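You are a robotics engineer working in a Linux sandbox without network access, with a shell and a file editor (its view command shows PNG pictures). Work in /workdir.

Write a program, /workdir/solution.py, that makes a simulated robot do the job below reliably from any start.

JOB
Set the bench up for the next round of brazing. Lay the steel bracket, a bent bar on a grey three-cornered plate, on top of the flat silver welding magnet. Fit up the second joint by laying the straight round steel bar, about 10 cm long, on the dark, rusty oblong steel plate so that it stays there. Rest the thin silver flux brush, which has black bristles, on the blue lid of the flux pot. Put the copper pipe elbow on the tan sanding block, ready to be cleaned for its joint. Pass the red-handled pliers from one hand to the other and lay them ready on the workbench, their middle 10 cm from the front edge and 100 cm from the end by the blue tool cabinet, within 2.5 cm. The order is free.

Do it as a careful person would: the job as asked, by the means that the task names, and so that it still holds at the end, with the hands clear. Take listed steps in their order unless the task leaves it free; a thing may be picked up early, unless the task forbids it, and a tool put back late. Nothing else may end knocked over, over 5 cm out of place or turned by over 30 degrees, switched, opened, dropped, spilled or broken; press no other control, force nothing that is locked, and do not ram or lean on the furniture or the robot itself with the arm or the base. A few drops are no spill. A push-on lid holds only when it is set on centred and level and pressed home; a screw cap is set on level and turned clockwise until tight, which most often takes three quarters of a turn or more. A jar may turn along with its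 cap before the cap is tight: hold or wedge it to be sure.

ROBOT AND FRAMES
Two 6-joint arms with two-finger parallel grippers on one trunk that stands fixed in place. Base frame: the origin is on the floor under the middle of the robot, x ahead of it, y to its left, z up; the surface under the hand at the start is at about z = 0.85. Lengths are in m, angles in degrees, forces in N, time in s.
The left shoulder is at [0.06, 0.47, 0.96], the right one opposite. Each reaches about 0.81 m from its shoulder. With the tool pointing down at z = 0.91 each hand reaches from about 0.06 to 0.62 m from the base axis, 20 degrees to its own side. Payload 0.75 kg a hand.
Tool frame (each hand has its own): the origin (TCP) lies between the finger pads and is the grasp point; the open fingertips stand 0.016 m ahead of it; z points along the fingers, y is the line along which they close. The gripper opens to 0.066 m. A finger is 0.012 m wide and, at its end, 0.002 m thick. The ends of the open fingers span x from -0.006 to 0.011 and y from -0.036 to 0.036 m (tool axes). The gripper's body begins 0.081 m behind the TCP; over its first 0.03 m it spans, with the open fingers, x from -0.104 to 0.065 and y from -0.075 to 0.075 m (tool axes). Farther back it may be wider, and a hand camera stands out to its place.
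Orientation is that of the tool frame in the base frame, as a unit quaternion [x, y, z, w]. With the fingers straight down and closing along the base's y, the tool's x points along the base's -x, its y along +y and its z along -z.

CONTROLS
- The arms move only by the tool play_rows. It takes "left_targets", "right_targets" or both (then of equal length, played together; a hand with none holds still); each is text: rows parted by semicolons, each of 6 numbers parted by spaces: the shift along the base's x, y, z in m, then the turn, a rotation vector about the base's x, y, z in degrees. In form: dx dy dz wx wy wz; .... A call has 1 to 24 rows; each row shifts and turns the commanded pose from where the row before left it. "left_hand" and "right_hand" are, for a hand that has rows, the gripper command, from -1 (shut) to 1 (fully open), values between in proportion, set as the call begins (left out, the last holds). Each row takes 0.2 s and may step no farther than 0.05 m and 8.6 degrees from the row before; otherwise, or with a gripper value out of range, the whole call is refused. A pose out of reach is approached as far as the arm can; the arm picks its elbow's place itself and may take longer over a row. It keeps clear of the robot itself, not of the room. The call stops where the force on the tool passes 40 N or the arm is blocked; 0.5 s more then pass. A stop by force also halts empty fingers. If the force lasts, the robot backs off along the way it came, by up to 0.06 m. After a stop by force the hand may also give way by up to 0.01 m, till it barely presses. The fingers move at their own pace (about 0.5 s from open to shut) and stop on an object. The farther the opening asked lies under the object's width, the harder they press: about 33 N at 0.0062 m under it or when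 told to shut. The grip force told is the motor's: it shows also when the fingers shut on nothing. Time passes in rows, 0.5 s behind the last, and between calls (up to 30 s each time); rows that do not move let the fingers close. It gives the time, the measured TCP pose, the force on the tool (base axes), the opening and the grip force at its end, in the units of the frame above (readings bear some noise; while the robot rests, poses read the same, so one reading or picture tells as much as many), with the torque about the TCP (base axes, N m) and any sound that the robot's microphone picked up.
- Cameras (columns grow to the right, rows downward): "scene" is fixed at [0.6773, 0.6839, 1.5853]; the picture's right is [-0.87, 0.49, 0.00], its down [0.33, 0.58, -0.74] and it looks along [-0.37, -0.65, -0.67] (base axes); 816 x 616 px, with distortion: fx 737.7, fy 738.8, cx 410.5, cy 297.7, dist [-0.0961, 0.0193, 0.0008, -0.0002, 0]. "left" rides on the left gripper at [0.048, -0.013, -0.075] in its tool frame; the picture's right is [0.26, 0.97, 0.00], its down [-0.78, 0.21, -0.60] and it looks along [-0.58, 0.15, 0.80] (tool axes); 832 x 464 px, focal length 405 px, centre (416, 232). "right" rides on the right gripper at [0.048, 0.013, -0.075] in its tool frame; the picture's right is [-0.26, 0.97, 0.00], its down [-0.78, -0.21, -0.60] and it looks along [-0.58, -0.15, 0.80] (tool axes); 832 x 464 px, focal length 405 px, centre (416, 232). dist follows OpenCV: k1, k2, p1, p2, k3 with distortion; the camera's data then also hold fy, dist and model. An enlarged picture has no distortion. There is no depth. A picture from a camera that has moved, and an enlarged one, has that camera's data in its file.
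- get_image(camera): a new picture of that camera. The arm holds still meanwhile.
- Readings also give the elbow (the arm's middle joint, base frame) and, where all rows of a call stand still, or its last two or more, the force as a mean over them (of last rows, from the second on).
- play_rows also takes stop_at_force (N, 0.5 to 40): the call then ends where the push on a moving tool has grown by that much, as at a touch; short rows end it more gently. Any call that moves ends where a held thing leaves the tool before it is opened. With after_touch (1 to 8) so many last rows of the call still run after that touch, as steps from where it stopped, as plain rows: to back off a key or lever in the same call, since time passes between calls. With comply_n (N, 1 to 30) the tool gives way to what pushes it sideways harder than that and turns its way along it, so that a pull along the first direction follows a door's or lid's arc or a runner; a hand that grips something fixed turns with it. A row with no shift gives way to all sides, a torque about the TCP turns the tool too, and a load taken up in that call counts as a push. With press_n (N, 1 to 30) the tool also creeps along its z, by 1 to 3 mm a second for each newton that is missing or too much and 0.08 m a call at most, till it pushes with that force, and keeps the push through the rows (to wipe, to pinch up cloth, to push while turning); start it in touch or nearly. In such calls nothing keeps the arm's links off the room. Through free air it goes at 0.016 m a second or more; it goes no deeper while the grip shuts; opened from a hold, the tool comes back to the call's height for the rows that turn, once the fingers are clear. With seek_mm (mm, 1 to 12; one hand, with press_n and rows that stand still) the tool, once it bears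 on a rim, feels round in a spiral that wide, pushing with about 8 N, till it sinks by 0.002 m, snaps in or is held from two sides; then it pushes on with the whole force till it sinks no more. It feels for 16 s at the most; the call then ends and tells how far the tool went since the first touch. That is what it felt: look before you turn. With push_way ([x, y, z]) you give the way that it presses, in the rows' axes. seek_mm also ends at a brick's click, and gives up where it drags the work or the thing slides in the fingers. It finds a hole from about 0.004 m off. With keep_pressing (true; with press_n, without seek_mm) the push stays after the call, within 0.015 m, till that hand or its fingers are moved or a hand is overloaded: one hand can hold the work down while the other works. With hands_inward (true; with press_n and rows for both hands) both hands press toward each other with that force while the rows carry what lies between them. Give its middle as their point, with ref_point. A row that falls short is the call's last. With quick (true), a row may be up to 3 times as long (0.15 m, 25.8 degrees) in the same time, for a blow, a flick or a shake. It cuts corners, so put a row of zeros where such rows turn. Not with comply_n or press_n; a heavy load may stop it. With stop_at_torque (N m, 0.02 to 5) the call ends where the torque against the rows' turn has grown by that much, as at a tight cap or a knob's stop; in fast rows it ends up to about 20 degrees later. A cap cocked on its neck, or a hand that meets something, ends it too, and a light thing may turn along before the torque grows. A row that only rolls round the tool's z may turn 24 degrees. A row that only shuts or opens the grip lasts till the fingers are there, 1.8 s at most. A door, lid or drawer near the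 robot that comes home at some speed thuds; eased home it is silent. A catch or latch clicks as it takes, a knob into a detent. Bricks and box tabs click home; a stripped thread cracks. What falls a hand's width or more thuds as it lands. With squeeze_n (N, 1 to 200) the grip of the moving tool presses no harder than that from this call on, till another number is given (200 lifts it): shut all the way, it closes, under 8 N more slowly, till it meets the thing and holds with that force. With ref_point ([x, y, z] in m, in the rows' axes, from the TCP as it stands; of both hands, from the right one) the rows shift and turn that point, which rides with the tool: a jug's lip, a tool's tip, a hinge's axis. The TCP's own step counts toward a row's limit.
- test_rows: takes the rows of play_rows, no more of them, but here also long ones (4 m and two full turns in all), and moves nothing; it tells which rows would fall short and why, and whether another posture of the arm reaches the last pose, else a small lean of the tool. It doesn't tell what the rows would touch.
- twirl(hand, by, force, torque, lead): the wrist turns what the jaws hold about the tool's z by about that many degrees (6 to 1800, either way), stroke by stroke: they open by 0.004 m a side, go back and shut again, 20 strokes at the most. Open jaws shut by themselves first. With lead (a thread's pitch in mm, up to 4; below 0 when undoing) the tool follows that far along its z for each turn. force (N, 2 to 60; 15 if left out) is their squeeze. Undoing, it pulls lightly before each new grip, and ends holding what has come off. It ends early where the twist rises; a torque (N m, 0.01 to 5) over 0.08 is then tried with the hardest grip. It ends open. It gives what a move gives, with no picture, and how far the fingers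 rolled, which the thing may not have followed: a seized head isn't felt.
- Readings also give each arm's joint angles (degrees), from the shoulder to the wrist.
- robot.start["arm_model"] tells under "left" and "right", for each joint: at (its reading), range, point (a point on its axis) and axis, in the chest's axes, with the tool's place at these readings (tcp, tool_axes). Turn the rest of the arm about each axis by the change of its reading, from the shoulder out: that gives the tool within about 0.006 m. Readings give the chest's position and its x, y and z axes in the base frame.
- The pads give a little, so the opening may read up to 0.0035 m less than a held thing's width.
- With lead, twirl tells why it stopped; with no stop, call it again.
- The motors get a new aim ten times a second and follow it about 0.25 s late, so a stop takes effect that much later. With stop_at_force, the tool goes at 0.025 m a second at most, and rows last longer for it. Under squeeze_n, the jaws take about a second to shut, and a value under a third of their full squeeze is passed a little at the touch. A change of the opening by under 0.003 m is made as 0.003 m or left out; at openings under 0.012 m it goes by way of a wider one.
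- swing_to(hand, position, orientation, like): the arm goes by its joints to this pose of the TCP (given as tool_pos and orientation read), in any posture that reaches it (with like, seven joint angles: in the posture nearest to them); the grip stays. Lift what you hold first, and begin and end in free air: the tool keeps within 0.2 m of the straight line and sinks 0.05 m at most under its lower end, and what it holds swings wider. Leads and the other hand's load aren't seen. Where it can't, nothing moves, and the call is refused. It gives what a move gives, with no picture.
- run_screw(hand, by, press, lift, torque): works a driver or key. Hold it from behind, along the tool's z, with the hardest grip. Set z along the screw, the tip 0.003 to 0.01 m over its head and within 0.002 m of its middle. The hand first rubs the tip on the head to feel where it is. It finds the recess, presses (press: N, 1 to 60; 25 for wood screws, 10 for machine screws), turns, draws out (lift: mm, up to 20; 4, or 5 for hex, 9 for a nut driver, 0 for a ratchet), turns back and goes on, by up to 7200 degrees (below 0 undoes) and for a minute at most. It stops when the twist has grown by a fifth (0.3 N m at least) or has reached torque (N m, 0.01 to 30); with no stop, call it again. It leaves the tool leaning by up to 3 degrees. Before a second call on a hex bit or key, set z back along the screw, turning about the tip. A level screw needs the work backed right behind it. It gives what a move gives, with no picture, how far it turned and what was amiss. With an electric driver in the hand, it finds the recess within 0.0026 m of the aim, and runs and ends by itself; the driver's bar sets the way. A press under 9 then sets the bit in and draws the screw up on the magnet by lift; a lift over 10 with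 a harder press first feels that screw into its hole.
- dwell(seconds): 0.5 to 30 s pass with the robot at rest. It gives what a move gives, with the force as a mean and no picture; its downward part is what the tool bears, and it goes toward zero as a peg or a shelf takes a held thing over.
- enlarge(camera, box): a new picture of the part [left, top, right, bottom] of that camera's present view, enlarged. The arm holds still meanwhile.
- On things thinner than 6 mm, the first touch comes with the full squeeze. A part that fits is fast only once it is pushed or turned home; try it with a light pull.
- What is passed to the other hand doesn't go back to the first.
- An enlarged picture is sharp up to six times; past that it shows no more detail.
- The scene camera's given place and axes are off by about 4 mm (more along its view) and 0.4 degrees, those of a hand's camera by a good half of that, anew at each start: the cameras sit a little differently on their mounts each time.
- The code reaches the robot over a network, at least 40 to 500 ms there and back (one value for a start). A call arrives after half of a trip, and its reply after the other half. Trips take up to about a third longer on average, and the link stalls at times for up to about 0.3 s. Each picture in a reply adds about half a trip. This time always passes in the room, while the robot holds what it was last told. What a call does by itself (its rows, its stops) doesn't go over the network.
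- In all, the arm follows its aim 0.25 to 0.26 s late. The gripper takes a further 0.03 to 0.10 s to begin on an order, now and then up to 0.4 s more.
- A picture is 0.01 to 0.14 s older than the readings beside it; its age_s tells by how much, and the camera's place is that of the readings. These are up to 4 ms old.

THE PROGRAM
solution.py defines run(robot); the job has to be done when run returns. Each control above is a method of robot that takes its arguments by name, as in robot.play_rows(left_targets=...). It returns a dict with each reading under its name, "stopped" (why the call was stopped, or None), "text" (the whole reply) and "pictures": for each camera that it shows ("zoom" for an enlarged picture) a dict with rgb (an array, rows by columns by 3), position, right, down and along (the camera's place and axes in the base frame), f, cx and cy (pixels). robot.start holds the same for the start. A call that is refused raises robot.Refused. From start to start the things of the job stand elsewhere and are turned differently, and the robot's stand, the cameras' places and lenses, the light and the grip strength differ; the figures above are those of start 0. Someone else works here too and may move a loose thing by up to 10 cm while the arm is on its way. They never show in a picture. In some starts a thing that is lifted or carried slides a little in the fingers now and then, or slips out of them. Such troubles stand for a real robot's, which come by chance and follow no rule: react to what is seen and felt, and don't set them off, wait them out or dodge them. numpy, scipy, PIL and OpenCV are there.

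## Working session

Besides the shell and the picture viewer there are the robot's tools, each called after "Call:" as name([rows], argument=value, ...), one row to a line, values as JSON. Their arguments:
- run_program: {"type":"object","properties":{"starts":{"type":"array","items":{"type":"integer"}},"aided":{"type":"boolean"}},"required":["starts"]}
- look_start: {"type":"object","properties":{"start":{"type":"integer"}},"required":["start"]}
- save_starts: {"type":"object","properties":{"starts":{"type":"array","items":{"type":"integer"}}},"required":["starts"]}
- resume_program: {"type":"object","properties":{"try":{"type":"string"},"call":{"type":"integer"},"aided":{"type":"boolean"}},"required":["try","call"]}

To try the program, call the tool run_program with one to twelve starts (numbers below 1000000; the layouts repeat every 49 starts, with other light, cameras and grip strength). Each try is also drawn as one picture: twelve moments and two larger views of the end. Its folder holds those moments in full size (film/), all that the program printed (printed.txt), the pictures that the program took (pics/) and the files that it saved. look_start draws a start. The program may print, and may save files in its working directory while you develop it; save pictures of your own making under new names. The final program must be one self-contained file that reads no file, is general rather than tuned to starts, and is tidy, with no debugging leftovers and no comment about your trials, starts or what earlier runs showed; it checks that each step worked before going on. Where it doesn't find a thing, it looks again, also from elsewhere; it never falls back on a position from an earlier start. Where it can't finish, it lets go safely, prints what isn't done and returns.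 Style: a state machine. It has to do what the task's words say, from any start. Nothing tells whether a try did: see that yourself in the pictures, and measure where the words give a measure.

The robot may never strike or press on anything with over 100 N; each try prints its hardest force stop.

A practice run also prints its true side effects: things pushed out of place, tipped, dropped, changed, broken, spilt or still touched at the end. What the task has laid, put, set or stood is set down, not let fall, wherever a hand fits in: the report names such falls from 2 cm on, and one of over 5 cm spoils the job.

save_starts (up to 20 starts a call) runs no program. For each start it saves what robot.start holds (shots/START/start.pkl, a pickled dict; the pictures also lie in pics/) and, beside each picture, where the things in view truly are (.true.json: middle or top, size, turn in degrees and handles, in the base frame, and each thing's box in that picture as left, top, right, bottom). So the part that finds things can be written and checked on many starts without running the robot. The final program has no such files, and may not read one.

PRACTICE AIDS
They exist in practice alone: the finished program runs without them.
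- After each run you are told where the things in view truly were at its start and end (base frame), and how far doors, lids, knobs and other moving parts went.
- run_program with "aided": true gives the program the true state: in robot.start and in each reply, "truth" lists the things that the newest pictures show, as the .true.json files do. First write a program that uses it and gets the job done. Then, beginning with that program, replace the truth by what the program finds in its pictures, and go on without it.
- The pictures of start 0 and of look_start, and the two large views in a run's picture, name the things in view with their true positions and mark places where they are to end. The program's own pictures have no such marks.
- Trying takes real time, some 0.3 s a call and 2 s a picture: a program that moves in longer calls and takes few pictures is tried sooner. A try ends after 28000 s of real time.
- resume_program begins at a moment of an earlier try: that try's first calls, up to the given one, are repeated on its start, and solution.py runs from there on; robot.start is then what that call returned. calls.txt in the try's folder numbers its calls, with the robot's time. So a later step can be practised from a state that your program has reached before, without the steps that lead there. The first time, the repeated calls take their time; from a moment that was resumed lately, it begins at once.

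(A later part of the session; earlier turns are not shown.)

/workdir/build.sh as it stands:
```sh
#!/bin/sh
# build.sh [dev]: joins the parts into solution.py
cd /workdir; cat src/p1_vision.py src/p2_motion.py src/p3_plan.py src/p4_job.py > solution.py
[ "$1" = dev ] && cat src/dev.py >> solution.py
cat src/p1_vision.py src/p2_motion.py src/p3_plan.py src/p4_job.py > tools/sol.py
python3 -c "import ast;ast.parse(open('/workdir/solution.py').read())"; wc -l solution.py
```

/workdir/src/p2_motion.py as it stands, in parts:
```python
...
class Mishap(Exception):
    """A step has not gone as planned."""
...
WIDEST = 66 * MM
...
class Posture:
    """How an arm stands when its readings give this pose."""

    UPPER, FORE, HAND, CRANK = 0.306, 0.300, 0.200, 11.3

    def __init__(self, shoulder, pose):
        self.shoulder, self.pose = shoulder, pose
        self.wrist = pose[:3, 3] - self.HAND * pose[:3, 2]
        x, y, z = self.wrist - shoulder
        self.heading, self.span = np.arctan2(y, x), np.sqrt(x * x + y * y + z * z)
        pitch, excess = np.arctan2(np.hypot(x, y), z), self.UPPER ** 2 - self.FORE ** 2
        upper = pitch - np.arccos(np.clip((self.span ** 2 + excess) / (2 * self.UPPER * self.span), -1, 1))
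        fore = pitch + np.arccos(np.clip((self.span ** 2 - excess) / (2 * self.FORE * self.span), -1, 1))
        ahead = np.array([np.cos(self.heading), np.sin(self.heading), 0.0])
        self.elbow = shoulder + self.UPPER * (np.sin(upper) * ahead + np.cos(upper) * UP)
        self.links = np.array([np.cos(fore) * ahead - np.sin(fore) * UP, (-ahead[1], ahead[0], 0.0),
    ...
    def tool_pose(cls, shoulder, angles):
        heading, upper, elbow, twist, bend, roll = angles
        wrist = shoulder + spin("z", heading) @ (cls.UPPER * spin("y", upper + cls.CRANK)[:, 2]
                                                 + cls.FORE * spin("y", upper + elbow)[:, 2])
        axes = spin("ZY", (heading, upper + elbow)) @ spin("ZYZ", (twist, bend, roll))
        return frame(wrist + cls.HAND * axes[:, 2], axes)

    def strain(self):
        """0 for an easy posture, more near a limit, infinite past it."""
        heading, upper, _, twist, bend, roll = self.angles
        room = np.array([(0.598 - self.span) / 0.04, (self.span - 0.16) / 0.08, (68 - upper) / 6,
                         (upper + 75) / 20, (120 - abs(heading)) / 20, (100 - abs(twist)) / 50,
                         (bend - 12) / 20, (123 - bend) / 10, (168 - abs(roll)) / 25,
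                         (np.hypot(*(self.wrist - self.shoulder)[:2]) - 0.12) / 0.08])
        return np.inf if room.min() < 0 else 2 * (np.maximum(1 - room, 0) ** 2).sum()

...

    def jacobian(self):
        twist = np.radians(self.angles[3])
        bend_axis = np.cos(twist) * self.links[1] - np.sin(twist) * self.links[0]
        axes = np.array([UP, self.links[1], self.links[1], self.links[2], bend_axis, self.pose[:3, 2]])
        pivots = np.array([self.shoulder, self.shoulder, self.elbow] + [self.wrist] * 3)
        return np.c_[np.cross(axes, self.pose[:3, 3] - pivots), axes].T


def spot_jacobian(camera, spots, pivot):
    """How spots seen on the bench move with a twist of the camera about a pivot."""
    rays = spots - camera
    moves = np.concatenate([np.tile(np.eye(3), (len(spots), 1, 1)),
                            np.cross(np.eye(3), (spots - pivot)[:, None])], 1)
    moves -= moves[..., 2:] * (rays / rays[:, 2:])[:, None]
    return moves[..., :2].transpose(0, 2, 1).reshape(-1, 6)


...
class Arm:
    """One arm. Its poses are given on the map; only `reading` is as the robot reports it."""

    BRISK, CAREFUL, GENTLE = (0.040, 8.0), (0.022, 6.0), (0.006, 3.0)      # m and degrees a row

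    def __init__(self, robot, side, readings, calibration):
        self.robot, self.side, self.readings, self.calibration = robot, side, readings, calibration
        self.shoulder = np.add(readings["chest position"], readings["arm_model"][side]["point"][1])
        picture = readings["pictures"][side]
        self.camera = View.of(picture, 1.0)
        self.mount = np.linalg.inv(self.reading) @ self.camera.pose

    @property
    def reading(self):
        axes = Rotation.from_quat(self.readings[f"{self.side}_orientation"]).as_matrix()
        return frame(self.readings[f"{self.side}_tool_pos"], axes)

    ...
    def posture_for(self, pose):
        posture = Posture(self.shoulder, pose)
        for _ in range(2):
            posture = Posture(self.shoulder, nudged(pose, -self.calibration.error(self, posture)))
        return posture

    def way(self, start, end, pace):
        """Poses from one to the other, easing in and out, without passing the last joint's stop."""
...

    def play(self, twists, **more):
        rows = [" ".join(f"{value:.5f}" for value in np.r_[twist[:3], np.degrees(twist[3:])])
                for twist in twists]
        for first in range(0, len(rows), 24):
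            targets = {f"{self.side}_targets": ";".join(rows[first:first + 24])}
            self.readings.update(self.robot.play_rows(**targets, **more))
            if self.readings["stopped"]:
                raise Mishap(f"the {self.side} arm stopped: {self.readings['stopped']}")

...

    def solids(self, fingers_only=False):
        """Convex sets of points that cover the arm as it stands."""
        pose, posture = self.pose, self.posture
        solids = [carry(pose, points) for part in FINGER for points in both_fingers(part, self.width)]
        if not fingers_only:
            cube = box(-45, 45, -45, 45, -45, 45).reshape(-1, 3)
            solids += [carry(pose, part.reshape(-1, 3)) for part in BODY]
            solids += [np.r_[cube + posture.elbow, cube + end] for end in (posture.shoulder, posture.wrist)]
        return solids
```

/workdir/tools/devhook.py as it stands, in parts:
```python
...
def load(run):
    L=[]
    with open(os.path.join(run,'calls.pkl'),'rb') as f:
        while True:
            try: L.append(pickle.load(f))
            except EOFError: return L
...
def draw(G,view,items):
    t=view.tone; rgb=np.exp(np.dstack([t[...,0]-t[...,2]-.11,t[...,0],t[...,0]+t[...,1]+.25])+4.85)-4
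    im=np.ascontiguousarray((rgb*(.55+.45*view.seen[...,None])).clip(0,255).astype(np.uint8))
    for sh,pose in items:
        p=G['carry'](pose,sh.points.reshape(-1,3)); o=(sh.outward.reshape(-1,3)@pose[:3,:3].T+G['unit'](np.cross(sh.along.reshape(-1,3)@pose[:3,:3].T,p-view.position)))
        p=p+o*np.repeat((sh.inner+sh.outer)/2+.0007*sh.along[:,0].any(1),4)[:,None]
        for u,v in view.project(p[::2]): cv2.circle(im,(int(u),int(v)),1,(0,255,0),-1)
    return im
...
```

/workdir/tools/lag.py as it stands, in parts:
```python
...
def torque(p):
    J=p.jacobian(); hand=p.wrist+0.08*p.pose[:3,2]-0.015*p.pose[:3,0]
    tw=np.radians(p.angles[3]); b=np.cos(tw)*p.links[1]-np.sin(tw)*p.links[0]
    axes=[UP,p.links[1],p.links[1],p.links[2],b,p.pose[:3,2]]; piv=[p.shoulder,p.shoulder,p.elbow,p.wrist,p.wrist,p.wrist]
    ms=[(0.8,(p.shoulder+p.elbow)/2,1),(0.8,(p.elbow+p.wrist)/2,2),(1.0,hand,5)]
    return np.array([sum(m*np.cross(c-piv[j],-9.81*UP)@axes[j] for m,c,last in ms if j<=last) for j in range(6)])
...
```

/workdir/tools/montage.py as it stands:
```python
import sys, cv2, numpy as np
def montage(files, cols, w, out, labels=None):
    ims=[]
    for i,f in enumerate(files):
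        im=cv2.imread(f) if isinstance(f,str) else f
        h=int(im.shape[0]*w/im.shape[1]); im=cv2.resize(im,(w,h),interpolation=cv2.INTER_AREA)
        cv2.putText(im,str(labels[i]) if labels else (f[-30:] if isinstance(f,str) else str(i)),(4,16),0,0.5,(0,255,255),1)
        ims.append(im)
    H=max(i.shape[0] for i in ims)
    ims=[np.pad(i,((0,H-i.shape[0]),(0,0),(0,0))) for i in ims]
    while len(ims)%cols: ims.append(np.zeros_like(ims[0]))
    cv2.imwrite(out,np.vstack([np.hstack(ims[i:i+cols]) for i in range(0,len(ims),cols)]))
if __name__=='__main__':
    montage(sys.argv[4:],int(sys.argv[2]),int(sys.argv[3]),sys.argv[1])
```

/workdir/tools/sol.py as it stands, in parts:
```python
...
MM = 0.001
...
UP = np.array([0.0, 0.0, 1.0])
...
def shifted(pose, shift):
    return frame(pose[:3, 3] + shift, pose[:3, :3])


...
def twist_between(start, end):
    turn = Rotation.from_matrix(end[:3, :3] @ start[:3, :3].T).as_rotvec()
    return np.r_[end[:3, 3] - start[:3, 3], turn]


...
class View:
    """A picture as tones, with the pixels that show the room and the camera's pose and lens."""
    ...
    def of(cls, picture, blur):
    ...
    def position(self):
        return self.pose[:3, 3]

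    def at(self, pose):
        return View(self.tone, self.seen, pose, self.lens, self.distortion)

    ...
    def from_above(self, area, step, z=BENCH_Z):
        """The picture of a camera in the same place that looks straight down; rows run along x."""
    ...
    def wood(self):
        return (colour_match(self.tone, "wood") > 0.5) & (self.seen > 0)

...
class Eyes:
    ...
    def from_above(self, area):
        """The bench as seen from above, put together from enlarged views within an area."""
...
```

Call:
run_program(starts=[0,1,2], aided=true)

```text
start 0: the program ran to its end; ended at 121 s after 112 calls; force stops 0; side effects: none; picture: runs/009_start0/film.png
truly, at the start (base frame, m): brazed steel bracket middle [0.373, -0.078, 0.855], turned -91.0 degrees; welding magnet top top [0.49, -0.073, 0.871], turned -120.0 degrees; round steel bar middle [0.275, 0.272, 0.853], turned 108.0 degrees; rusty steel plate middle [0.391, 0.318, 0.851], turned 18.0 degrees; flux brush middle [0.327, 0.124, 0.854], turned -93.0 degrees; flux pot lid middle [0.43, 0.087, 0.893], turned -90.0 degrees; copper elbow middle [0.473, 0.175, 0.862], turned 106.0 degrees; sanding block middle [0.581, 0.072, 0.865], turned -157.0 degrees; pliers middle [0.568, -0.257, 0.858], turned 0.0 degrees; workbench top top [0.65, -0.05, 0.85], turned -90.0 degrees; welding magnet middle [0.494, -0.076, 0.861], turned -90.0 degrees; flux pot middle [0.43, 0.087, 0.873], turned -90.0 degrees; short bar offcut middle [0.645, 0.152, 0.853], turned -28.0 degrees
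truly, at the end (base frame, m): brazed steel bracket middle [0.373, -0.078, 0.855], turned -91.0 degrees; welding magnet top top [0.49, -0.073, 0.871], turned -120.0 degrees; round steel bar middle [0.275, 0.272, 0.853], turned 108.0 degrees; rusty steel plate middle [0.391, 0.318, 0.851], turned 18.0 degrees; flux brush middle [0.327, 0.124, 0.854], turned -93.0 degrees; flux pot lid middle [0.43, 0.087, 0.893], turned -90.0 degrees; copper elbow middle [0.473, 0.175, 0.862], turned 106.0 degrees; sanding block middle [0.581, 0.072, 0.865], turned -157.0 degrees; pliers middle [0.568, -0.257, 0.858], turned 0.0 degrees; workbench top top [0.65, -0.05, 0.85], turned -90.0 degrees; flux pot middle [0.43, 0.087, 0.873], turned -90.0 degrees; welding magnet middle [0.494, -0.076, 0.861], turned -90.0 degrees
truly, parts that move: gas knob turns from 0 (shut) to 180 (open) degrees: 0 at the start, 0 to 0 on the way, 0 at the end; vice jaw slides from 0 (shut) to 80 (open) mm: 0 at the start, 0 to 0 on the way, 0 at the end; vice screw bar turns from 0 (shut) to 200 (open) degrees: 0 at the start, 0 to 0 on the way, 0 at the end

start 1: the program ran to its end; ended at 119 s after 112 calls; force stops 0; side effects: none; picture: runs/009_start1/film.png
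truly, at the start (base frame, m): brazed steel bracket middle [0.251, -0.123, 0.855], turned 108.0 degrees; welding magnet top top [0.44, -0.087, 0.871], turned -120.0 degrees; round steel bar middle [0.289, 0.323, 0.853], turned -108.0 degrees; rusty steel plate middle [0.422, 0.317, 0.851], turned -136.0 degrees; flux brush middle [0.246, 0.06, 0.854], turned -55.0 degrees; flux pot lid middle [0.38, 0.073, 0.893], turned -90.0 degrees; copper elbow middle [0.529, 0.262, 0.862], turned 80.0 degrees; sanding block middle [0.461, 0.078, 0.865], turned -95.0 degrees; pliers middle [0.396, -0.365, 0.858], turned 0.0 degrees; workbench top top [0.6, -0.1, 0.85], turned -90.0 degrees; welding magnet middle [0.444, -0.09, 0.861], turned -90.0 degrees; flux pot middle [0.38, 0.073, 0.873], turned -90.0 degrees; steel strip middle [0.617, 0.263, 0.915], turned -96.0 degrees; short bar offcut middle [0.595, 0.138, 0.853], turned -28.0 degrees; steel strip middle [0.615, 0.358, 0.915], turned -85.0 degrees; fire brick middle [0.64, 0.313, 0.882], turned -86.0 degrees
truly, at the end (base frame, m): brazed steel bracket middle [0.251, -0.123, 0.855], turned 108.0 degrees; welding magnet top top [0.44, -0.087, 0.871], turned -120.0 degrees; round steel bar middle [0.289, 0.323, 0.853], turned -108.0 degrees; rusty steel plate middle [0.422, 0.317, 0.851], turned -136.0 degrees; flux brush middle [0.246, 0.06, 0.854], turned -55.0 degrees; flux pot lid middle [0.38, 0.073, 0.893], turned -90.0 degrees; copper elbow middle [0.529, 0.262, 0.862], turned 80.0 degrees; sanding block middle [0.461, 0.078, 0.865], turned -95.0 degrees; pliers middle [0.396, -0.365, 0.858], turned 0.0 degrees; workbench top top [0.6, -0.1, 0.85], turned -90.0 degrees; flux pot middle [0.38, 0.073, 0.873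], turned -90.0 degrees; welding magnet middle [0.444, -0.09, 0.861], turned -90.0 degrees
truly, parts that move: gas knob turns from 0 (shut) to 180 (open) degrees: 0 at the start, 0 to 0 on the way, 0 at the end; igniter button slides from 0 (shut) to 6 (open) mm: -0 at the start, -0 to -0 on the way, -0 at the end

start 2: the program ran to its end; ended at 132 s after 112 calls; force stops 0; side effects: none; picture: runs/009_start2/film.png
truly, at the start (base frame, m): brazed steel bracket middle [0.294, -0.035, 0.855], turned 96.0 degrees; welding magnet top top [0.44, -0.055, 0.871], turned -120.0 degrees; round steel bar middle [0.247, 0.426, 0.853], turned 180.0 degrees; rusty steel plate middle [0.43, 0.381, 0.851], turned -11.0 degrees; flux brush middle [0.25, 0.125, 0.854], turned -90.0 degrees; flux pot lid middle [0.38, 0.105, 0.893], turned -90.0 degrees; copper elbow middle [0.491, 0.277, 0.862], turned 10.0 degrees; sanding block middle [0.489, 0.122, 0.865], turned 60.0 degrees; pliers middle [0.431, -0.166, 0.858], turned 0.0 degrees; workbench top top [0.6, -0.05, 0.85], turned -90.0 degrees; welding magnet middle [0.444, -0.058, 0.861], turned -90.0 degrees; flux pot middle [0.38, 0.105, 0.873], turned -90.0 degrees; steel strip middle [0.617, 0.295, 0.915], turned -96.0 degrees; short bar offcut middle [0.595, 0.17, 0.853], turned -28.0 degrees; steel strip middle [0.615, 0.39, 0.915], turned -85.0 degrees; fire brick middle [0.64, 0.345, 0.882], turned -86.0 degrees
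truly, at the end (base frame, m): brazed steel bracket middle [0.294, -0.035, 0.855], turned 96.0 degrees; welding magnet top top [0.44, -0.055, 0.871], turned -120.0 degrees; round steel bar middle [0.247, 0.426, 0.853], turned 180.0 degrees; rusty steel plate middle [0.43, 0.381, 0.851], turned -11.0 degrees; flux brush middle [0.25, 0.125, 0.854], turned -90.0 degrees; flux pot lid middle [0.38, 0.105, 0.893], turned -90.0 degrees; copper elbow middle [0.491, 0.277, 0.862], turned 10.0 degrees; sanding block middle [0.489, 0.122, 0.865], turned 60.0 degrees; pliers middle [0.431, -0.166, 0.858], turned 0.0 degrees; workbench top top [0.6, -0.05, 0.85], turned -90.0 degrees; flux pot middle [0.38, 0.105, 0.873], turned -90.0 degrees; welding magnet middle [0.444, -0.058, 0.861], turned -90.0 degrees
truly, parts that move: vice jaw slides from 0 (shut) to 80 (open) mm: 0 at the start, 0 to 0 on the way, 0 at the end
```

```bash
cd /workdir/tools; cat > tq.py <<'E'
from lag import *
np.set_printoptions(linewidth=200,suppress=True,precision=2)
for s in (0,1,2):
    D=pickle.load(open(f'/workdir/runs/009_start{s}/D.pkl','rb'))
    for h in('left','right'):
        sh=np.array([.06,.47 if h=='left' else -.47,.96]); line=f'{s} {h[0]}'
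        rows=[d for d in D if d[0]==h and abs(d[2])>4]
        for j in range(6):
            sg=np.array([np.sign(d[2])*(-1 if j==1 else 1) for d in rows]); t=np.array([torque(Posture(sh,d[7]))[j] for d in rows]); y=np.array([d[3][j]-d[4][j] for d in rows])
            X=np.c_[sg,t,sg*abs(t)] if j in(1,2) else np.c_[sg,t] if j in(3,4) else sg[:,None]
            c=np.linalg.lstsq(X,y,rcond=None)[0]; line+=' | '+' '.join('%.2f'%x for x in c)+' e%.2f'%(y-X@c).std()
        print(line)
D=pickle.load(open(f'/workdir/runs/009_start0/D.pkl','rb'))
for d in D:
    if d[0]=='left' and d[1] in(0,3,4): print(d[1],d[2],d[3]-d[4],torque(Posture(np.array([.06,.47,.96]),d[7]))[[1,2,4]],d[8])
E
python3 tq.py
```

```text
0 l | 0.22 e0.13 | 0.45 -0.20 0.10 e0.23 | -0.21 -0.00 0.20 e0.55 | 0.27 -0.31 e0.14 | 0.33 -0.55 e0.23 | 0.14 e0.18
0 r | 0.15 e0.07 | 0.20 -0.14 0.14 e0.35 | 2.19 -0.18 -0.30 e0.75 | 0.32 -0.36 e0.03 | 0.23 -0.36 e0.37 | 0.12 e0.18
1 l | 0.15 e0.19 | 0.78 -0.18 0.05 e0.48 | -2.57 -0.05 0.71 e1.02 | 0.41 0.03 e0.18 | 0.41 0.58 e0.40 | 0.21 e0.37
1 r | 0.24 e0.33 | 0.13 -0.16 0.15 e0.20 | -3.04 -0.14 0.88 e0.47 | 0.33 -0.36 e0.10 | 0.40 1.37 e0.20 | 0.29 e0.30
2 l | 0.18 e0.26 | 0.89 -0.18 0.03 e0.29 | -1.46 -0.04 0.47 e0.47 | 0.30 -0.33 e0.10 | 0.36 -0.57 e0.22 | 0.16 e0.27
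2 r | 0.10 e0.18 | 0.89 -0.17 0.02 e0.46 | -9.83 -0.03 2.45 e0.55 | 0.39 -0.52 e0.17 | 0.37 -0.21 e0.37 | 0.24 e0.19
0 3 [ 0.14 -1.6   0.24  0.32  0.33  0.06] [4.09 4.09 0.09] [14.3, -5.6, 1.8]
0 -6 [-0.39  0.17 -0.99 -0.26 -0.4  -0.07] [4.67 4.18 0.17] [-12.1, 5.9, -4.8]
0 6 [ 0.41 -1.52  0.22  0.1   0.35  0.37] [4.08 4.09 0.09] [13.4, -5.3, 1.8]
0 -3 [-0.37  0.03 -0.86 -0.06 -0.22 -0.39] [4.3  4.14 0.13] [-11.7, 5.1, -4.6]
3 3 [ 0.21 -2.86  0.39  0.13 -0.06  0.36] [8.61 4.61 0.51] [17.6, -16.5, 1.6]
3 -0.5 [-0.15 -2.36 -0.25 -0.43 -0.2   0.03] [8.62 4.61 0.52] [13.5, -11.6, 2.7]
3 -0.5 [-0.15 -1.8  -0.79 -0.19 -0.1   0.2 ] [8.62 4.62 0.52] [1.2, -0.4, -2.5]
3 -0.5 [-0.27 -1.34 -1.14  0.07 -0.15 -0.41] [8.63 4.63 0.53] [-7.0, 7.8, -6.2]
3 -0.5 [-0.21 -0.8  -0.5  -0.33 -0.52  0.  ] [8.65 4.65 0.54] [-14.2, 15.0, -6.6]
3 -0.5 [-0.18 -0.35 -0.81 -0.29 -0.32 -0.04] [8.66 4.66 0.55] [-15.4, 16.2, -4.7]
3 -0.5 [-0.08 -0.27 -0.91 -0.49 -0.41  0.33] [8.7  4.66 0.55] [-15.0, 17.1, -4.6]
3 -0.5 [-0.26 -0.44 -0.64  0.08 -0.68 -0.46] [8.77 4.66 0.56] [-15.5, 15.7, -5.1]
3 0.5 [ 0.15 -1.03 -0.15  0.36 -0.08 -0.08] [8.77 4.66 0.56] [8.1, -9.4, 6.4]
3 0.5 [ 0.32 -1.55  0.27 -0.2  -0.06  0.28] [8.77 4.66 0.55] [9.1, -10.3, 3.7]
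3 0.5 [ 0.18 -1.99  0.16  0.23  0.01 -0.07] [8.75 4.64 0.54] [13.1, -14.0, 3.6]
3 0.5 [ 0.16 -2.49  0.2   0.26 -0.1  -0.04] [8.74 4.63 0.53] [16.3, -16.6, 2.2]
3 0.5 [ 0.26 -2.84  0.17 -0.06 -0.04  0.3 ] [8.71 4.62 0.52] [18.2, -18.2, 1.1]
3 0.5 [ 0.08 -2.53 -0.29  0.42  0.44 -0.08] [8.63 4.62 0.52] [18.6, -18.0, 1.6]
3 0.5 [ 0.16 -2.76  0.28  0.23 -0.21 -0.21] [8.6  4.61 0.51] [17.8, -17.5, 1.6]
3 -3 [-0.09 -0.17 -0.97 -0.37 -0.52  0.12] [8.69 4.66 0.55] [-13.3, 14.3, -2.9]
4 3 [ 0.11 -2.76 -0.18  0.33  0.15  0.1 ] [9.07 4.62 0.46] [8.9, -10.9, -1.3]
4 -6 [-0.05 -0.35 -0.94 -0.46 -0.65  0.02] [9.43 4.69 0.54] [-12.9, 21.0, -4.4]
4 6 [ 0.11 -3.05  0.58  0.53 -0.07 -0.  ] [9.1  4.63 0.47] [15.6, -20.5, 1.4]
4 -3 [-0.08 -0.35 -0.86 -0.19 -0.3  -0.05] [9.17 4.67 0.51] [-12.9, 20.3, -5.4]
```

```bash
cd /workdir; python3 - <<'E'
s=open('src/p2_motion.py').read()
a=s.index('    def jacobian(self):'); b=s.index('def spot_jacobian')
s=s[:a]+'''    def joints(self):
        """The joints' axes, and a point on each."""
        twist = np.radians(self.angles[3])
        bend_axis = np.cos(twist) * self.links[1] - np.sin(twist) * self.links[0]
        return (np.array([UP, self.links[1], self.links[1], self.links[2], bend_axis, self.pose[:3, 2]]),
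                np.array([self.shoulder, self.shoulder, self.elbow] + [self.wrist] * 3))

    def jacobian(self):
        axes, pivots = self.joints()
        return np.c_[np.cross(axes, self.pose[:3, 3] - pivots), axes].T

    def lag(self, directions):
        """By how many degrees weight and friction keep joints that move so from their commands."""
        axes, pivots = self.joints()
        middles = (self.shoulder + self.elbow) / 2, (self.elbow + self.wrist) / 2, (self.wrist + self.pose[:3, 3]) / 2
        torques = sum(np.cross(middle - pivots, -weight * UP) * (np.arange(6) < borne)[:, None]
                      for middle, weight, borne in zip(middles, (7.8, 7.8, 9.8), (2, 3, 6)))
        torques = (torques * axes).sum(1)
        return directions * (self.FRICTION + self.FRICTION_PER_TORQUE * np.abs(torques)) - self.SAG * torques


'''+s[b:]
s=s.replace('''    UPPER, FORE, HAND, CRANK = 0.306, 0.300, 0.200, 11.3
''','''    UPPER, FORE, HAND, CRANK = 0.306, 0.300, 0.200, 11.3
    FRICTION = np.array([0.17, 0.42, 0.50, 0.30, 0.33, 0.15])               # degrees
    FRICTION_PER_TORQUE = np.array([0.0, 0.09, 0.0, 0.0, 0.0, 0.0])         # degrees per N m
    SAG = np.array([0.0, 0.175, 0.07, 0.3, 0.3, 0.0])
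''')
s=s.replace("(0.598 - self.span) / 0.04,","(0.590 - self.span) / 0.045,")
a=s.index('    def play(self, twists'); b=s.index('    def solids(self, fingers_only')
s=s[:a]+'''    def play(self, commands, **more):
        """Takes the commanded pose through these poses, in rows that are short enough."""
        rows = []
        for command in commands:
            row = twist_between(self.command, command) * np.repeat([1, np.degrees(1)], 3)
            count = 1 + int(max(np.linalg.norm(row[:3]) / 0.049, np.linalg.norm(row[3:]) / 8.5))
            rows += [" ".join(f"{value:.5f}" for value in row / count)] * count
            self.command = command
        for first in range(0, len(rows), 24):
            targets = {f"{self.side}_targets": ";".join(rows[first:first + 24])}
            self.readings.update(self.robot.play_rows(**targets, **more))
            if self.readings["stopped"]:
                self.forget_command()
                raise Mishap(f"the {self.side} arm stopped: {self.readings['stopped']}")

    def forget_command(self):
        """Takes a guess for the commanded pose."""
        self.directions, self.offsets, self.anchored = np.zeros(6), np.zeros(6), False
        self.command = Posture.tool_pose(self.shoulder, self.posture.angles + self.posture.lag(0))

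    def anchor(self):
        """In free air: makes the commanded pose the one that is guessed."""
        if not self.anchored:
            self.readings.update(self.robot.swing_to(
                hand=self.side, position=self.command[:3, 3].tolist(), like=self.readings[f"{self.side}_joint angles"],
                orientation=Rotation.from_matrix(self.command[:3, :3]).as_quat().tolist()))
            self.anchored = True

    def steer(self, poses):
        """Leads the readings through these poses, commanding each joint ahead by its lag."""
        angles, commands = self.posture.angles, []
        for pose in poses:
            posture = Posture(self.shoulder, pose)
            change = posture.angles - angles
            directions = np.where(np.abs(change) > self.PLAY, np.sign(change), self.directions)
            if not commands and (directions != self.directions).any():
                commands.append(angles + self.posture.lag(directions))
            angles = np.where(change * directions > 0, posture.angles, angles)
            self.directions = directions
            commands.append(angles + posture.lag(directions))
        self.play([Posture.tool_pose(self.shoulder, command + self.offsets) for command in commands])

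    def move(self, goal, pace, tolerance=np.inf):
        """Goes straight to a pose through free air, and mends up to three times what is left of it."""
        target = self.posture_for(goal).pose
        for _ in range(4):
            self.steer(self.way(self.reading, target, pace)[1:])
            lag = Posture(self.shoulder, self.command).angles - self.posture.angles
            self.offsets = np.clip(lag - self.posture.lag(self.directions), -2.5, 2.5)
            if np.linalg.norm(twist_between(self.reading, target) * np.repeat([1, 0.1], 3)) < tolerance:
                break

    def touch_down(self, goal):
        """Sinks till the fingertips or the load rest where they should, and eases off."""
        self.move(shifted(goal, 20 * MM * UP), self.GENTLE, 3 * MM)
        self.move(shifted(goal, 8 * MM * UP), self.GENTLE)
        aim, height = self.reading, self.pose[2, 3] - goal[2, 3]
        while height > -10 * MM:
            step = max(2 * MM, height - 2 * MM)
            aim, height = shifted(aim, -step * UP), height - step
            self.steer([aim])
            if self.reading[2, 3] - aim[2, 3] > 3 * MM:
                self.steer([self.reading])
                if self.pose[2, 3] - goal[2, 3] < 8 * MM:
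                    return
                break
        raise Mishap(f"the {self.side} hand did not meet the surface where it should")

    def set_opening(self, opening):
        self.play([self.command] * 3, **{f"{self.side}_hand": float(np.clip(2 * opening / WIDEST - 1, -1, 1))})

'''+s[b:]
s=s.replace('''        self.camera = View.of(picture, 1.0)
        self.mount = np.linalg.inv(self.reading) @ self.camera.pose
''','''        camera = View.of(picture, 1.0)
        self.camera = camera.at(np.linalg.inv(self.reading) @ camera.pose)      # in the tool frame
        self.forget_command()
''')
s=s.replace('''(0.006, 3.0)      # m and degrees a row
''','''(0.006, 3.0)      # m and degrees a row
    PLAY = np.array([0.08, 0.08, 0.12, 0.25, 0.25, 0.25])                  # no joint turns back for less
''')
open('src/p2_motion.py','w').write(s)
E
./build.sh dev; cd tools; cat > tq.py <<'E'
from sol import *
from devhook import load,draw
import sol
from montage import montage
L=load('/workdir/runs/008_start0'); ims=[]
for i in (163,165,167):
    v=View.of(L[i][2]['pictures']['left'],1.0); y=v.position[1]; t=v.from_above((.2,.55,y-.1,y+.4),MM); im=draw(vars(sol),t,[]); ims+=[L[i][2]['pictures']['left']['rgb'][...,::-1].copy(),im,np.dstack([t.wood()*255]*3).astype(np.uint8)]
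montage(ims,3,500,'/workdir/view/a.png')
E
python3 tq.py
```

```text
1666 solution.py
```

View /workdir/view/a.png

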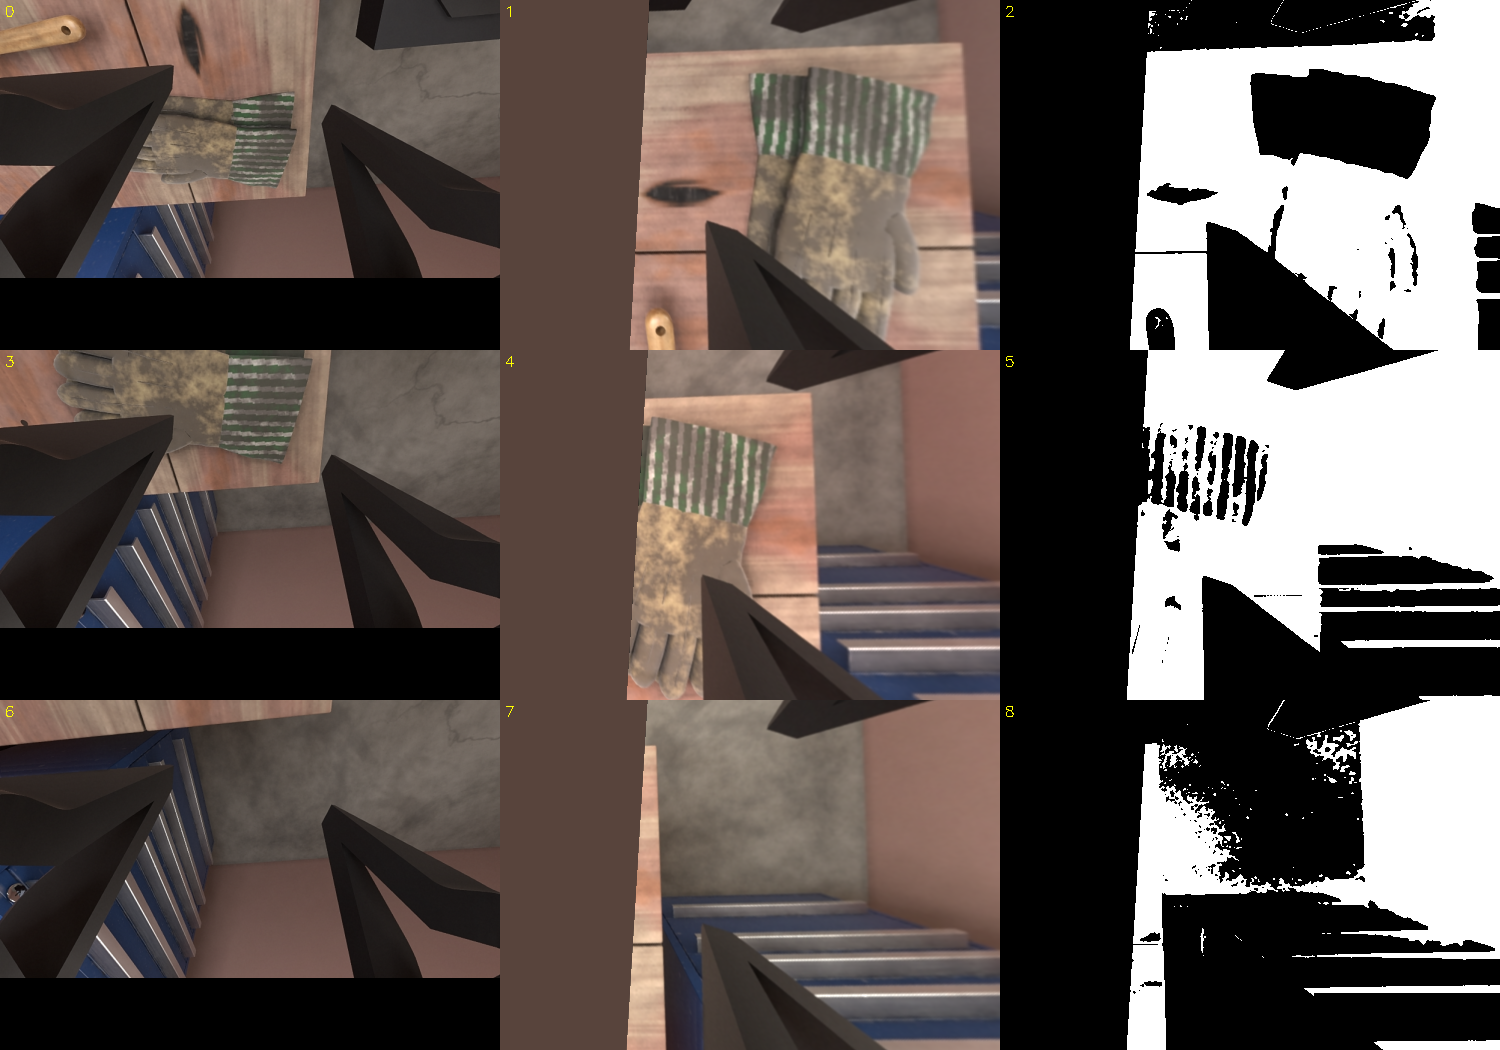

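```bash
cd /workdir && ls -la . src tools runs && wc -l src/*.py && cat build.sh
```

```text
.:
total 128
drwxr-xr-x  9 agent agent  4096 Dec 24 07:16 .
drwxr-xr-x 22 root  root   4096 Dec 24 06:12 ..
-rwxr-xr-x  1 agent agent   375 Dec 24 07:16 build.sh
drwxr-xr-x  2 agent agent  4096 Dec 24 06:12 pics
drwxr-xr-x 14 agent agent  4096 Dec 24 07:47 runs
drwxr-xr-x 42 agent agent  4096 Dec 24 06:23 shots
-rw-r--r--  1 agent agent 82231 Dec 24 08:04 solution.py
drwxr-xr-x  2 agent agent  4096 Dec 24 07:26 src
drwxr-xr-x  3 agent agent  4096 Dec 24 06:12 start0
drwxr-xr-x  3 agent agent  4096 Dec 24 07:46 tools
drwxr-xr-x  2 agent agent  4096 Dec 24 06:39 view

runs:
total 56
drwxr-xr-x 14 agent agent 4096 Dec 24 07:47 .
drwxr-xr-x  9 agent agent 4096 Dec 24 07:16 ..
drwxr-xr-x  3 agent agent 4096 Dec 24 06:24 003_start6
drwxr-xr-x  4 agent agent 4096 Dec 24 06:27 004_start0
drwxr-xr-x  4 agent agent 4096 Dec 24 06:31 005_start0
drwxr-xr-x  4 agent agent 4096 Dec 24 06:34 006_start0
drwxr-xr-x  4 agent agent 4096 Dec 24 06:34 006_start1
drwxr-xr-x  4 agent agent 4096 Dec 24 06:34 006_start16
drwxr-xr-x  4 agent agent 4096 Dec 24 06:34 006_start6
drwxr-xr-x  4 agent agent 4096 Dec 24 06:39 007_start27
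drwxr-xr-x  5 agent agent 4096 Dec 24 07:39 008_start0
drwxr-xr-x  4 agent agent 4096 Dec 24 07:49 009_start0
drwxr-xr-x  4 agent agent 4096 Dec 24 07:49 009_start1
drwxr-xr-x  4 agent agent 4096 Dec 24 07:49 009_start2

src:
total 104
drwxr-xr-x 2 agent agent  4096 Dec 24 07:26 .
drwxr-xr-x 9 agent agent  4096 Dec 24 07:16 ..
-rw-r--r-- 1 agent agent   232 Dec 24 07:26 dev.py
-rw-r--r-- 1 agent agent 28678 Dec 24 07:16 p1_vision.py
-rw-r--r-- 1 agent agent 17757 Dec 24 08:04 p2_motion.py
-rw-r--r-- 1 agent agent 14732 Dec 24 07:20 p3_plan.py
-rw-r--r-- 1 agent agent 20832 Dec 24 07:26 p4_job.py

tools:
total 77896
drwxr-xr-x 3 agent agent     4096 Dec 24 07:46 .
drwxr-xr-x 9 agent agent     4096 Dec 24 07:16 ..
drwxr-xr-x 2 agent agent     4096 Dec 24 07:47 __pycache__
-rw-r--r-- 1 agent agent    21028 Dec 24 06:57 armerr.pkl
-rw-r--r-- 1 agent agent      983 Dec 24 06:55 armerr.py
-rw-r--r-- 1 agent agent     1352 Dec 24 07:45 calls.py
-rw-r--r-- 1 agent agent      288 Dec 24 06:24 common.py
-rw-r--r-- 1 agent agent     2389 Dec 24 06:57 cstat.py
-rw-r--r-- 1 agent agent     6642 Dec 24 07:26 devhook.py
-rw-r--r-- 1 agent agent     1850 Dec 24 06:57 em.py
-rw-r--r-- 1 agent agent     2610 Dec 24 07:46 lag.py
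-rw-r--r-- 1 agent agent      761 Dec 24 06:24 montage.py
-rw-r--r-- 1 agent agent    81999 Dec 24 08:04 sol.py
-rw-r--r-- 1 agent agent     2486 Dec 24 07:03 t_detect.py
-rw-r--r-- 1 agent agent     2126 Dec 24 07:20 t_plan.py
-rw-r--r-- 1 agent agent      431 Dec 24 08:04 tq.py
-rw-r--r-- 1 agent agent 79572959 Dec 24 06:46 truemap.pkl
-rw-r--r-- 1 agent agent     2286 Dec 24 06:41 truemap.py
-rw-r--r-- 1 agent agent     1432 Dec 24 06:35 v0.py
-rw-r--r-- 1 agent agent     5290 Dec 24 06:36 v1.py
-rw-r--r-- 1 agent agent     1361 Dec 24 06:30 xl.py
    9 src/dev.py
  590 src/p1_vision.py
  358 src/p2_motion.py
  294 src/p3_plan.py
  415 src/p4_job.py
 1666 total
#!/bin/sh
# build.sh [dev]: joins the parts into solution.py
cd /workdir; cat src/p1_vision.py src/p2_motion.py src/p3_plan.py src/p4_job.py > solution.py
[ "$1" = dev ] && cat src/dev.py >> solution.py
cat src/p1_vision.py src/p2_motion.py src/p3_plan.py src/p4_job.py > tools/sol.py
python3 -c "import ast;ast.parse(open('/workdir/solution.py').read())"; wc -l solution.py
```

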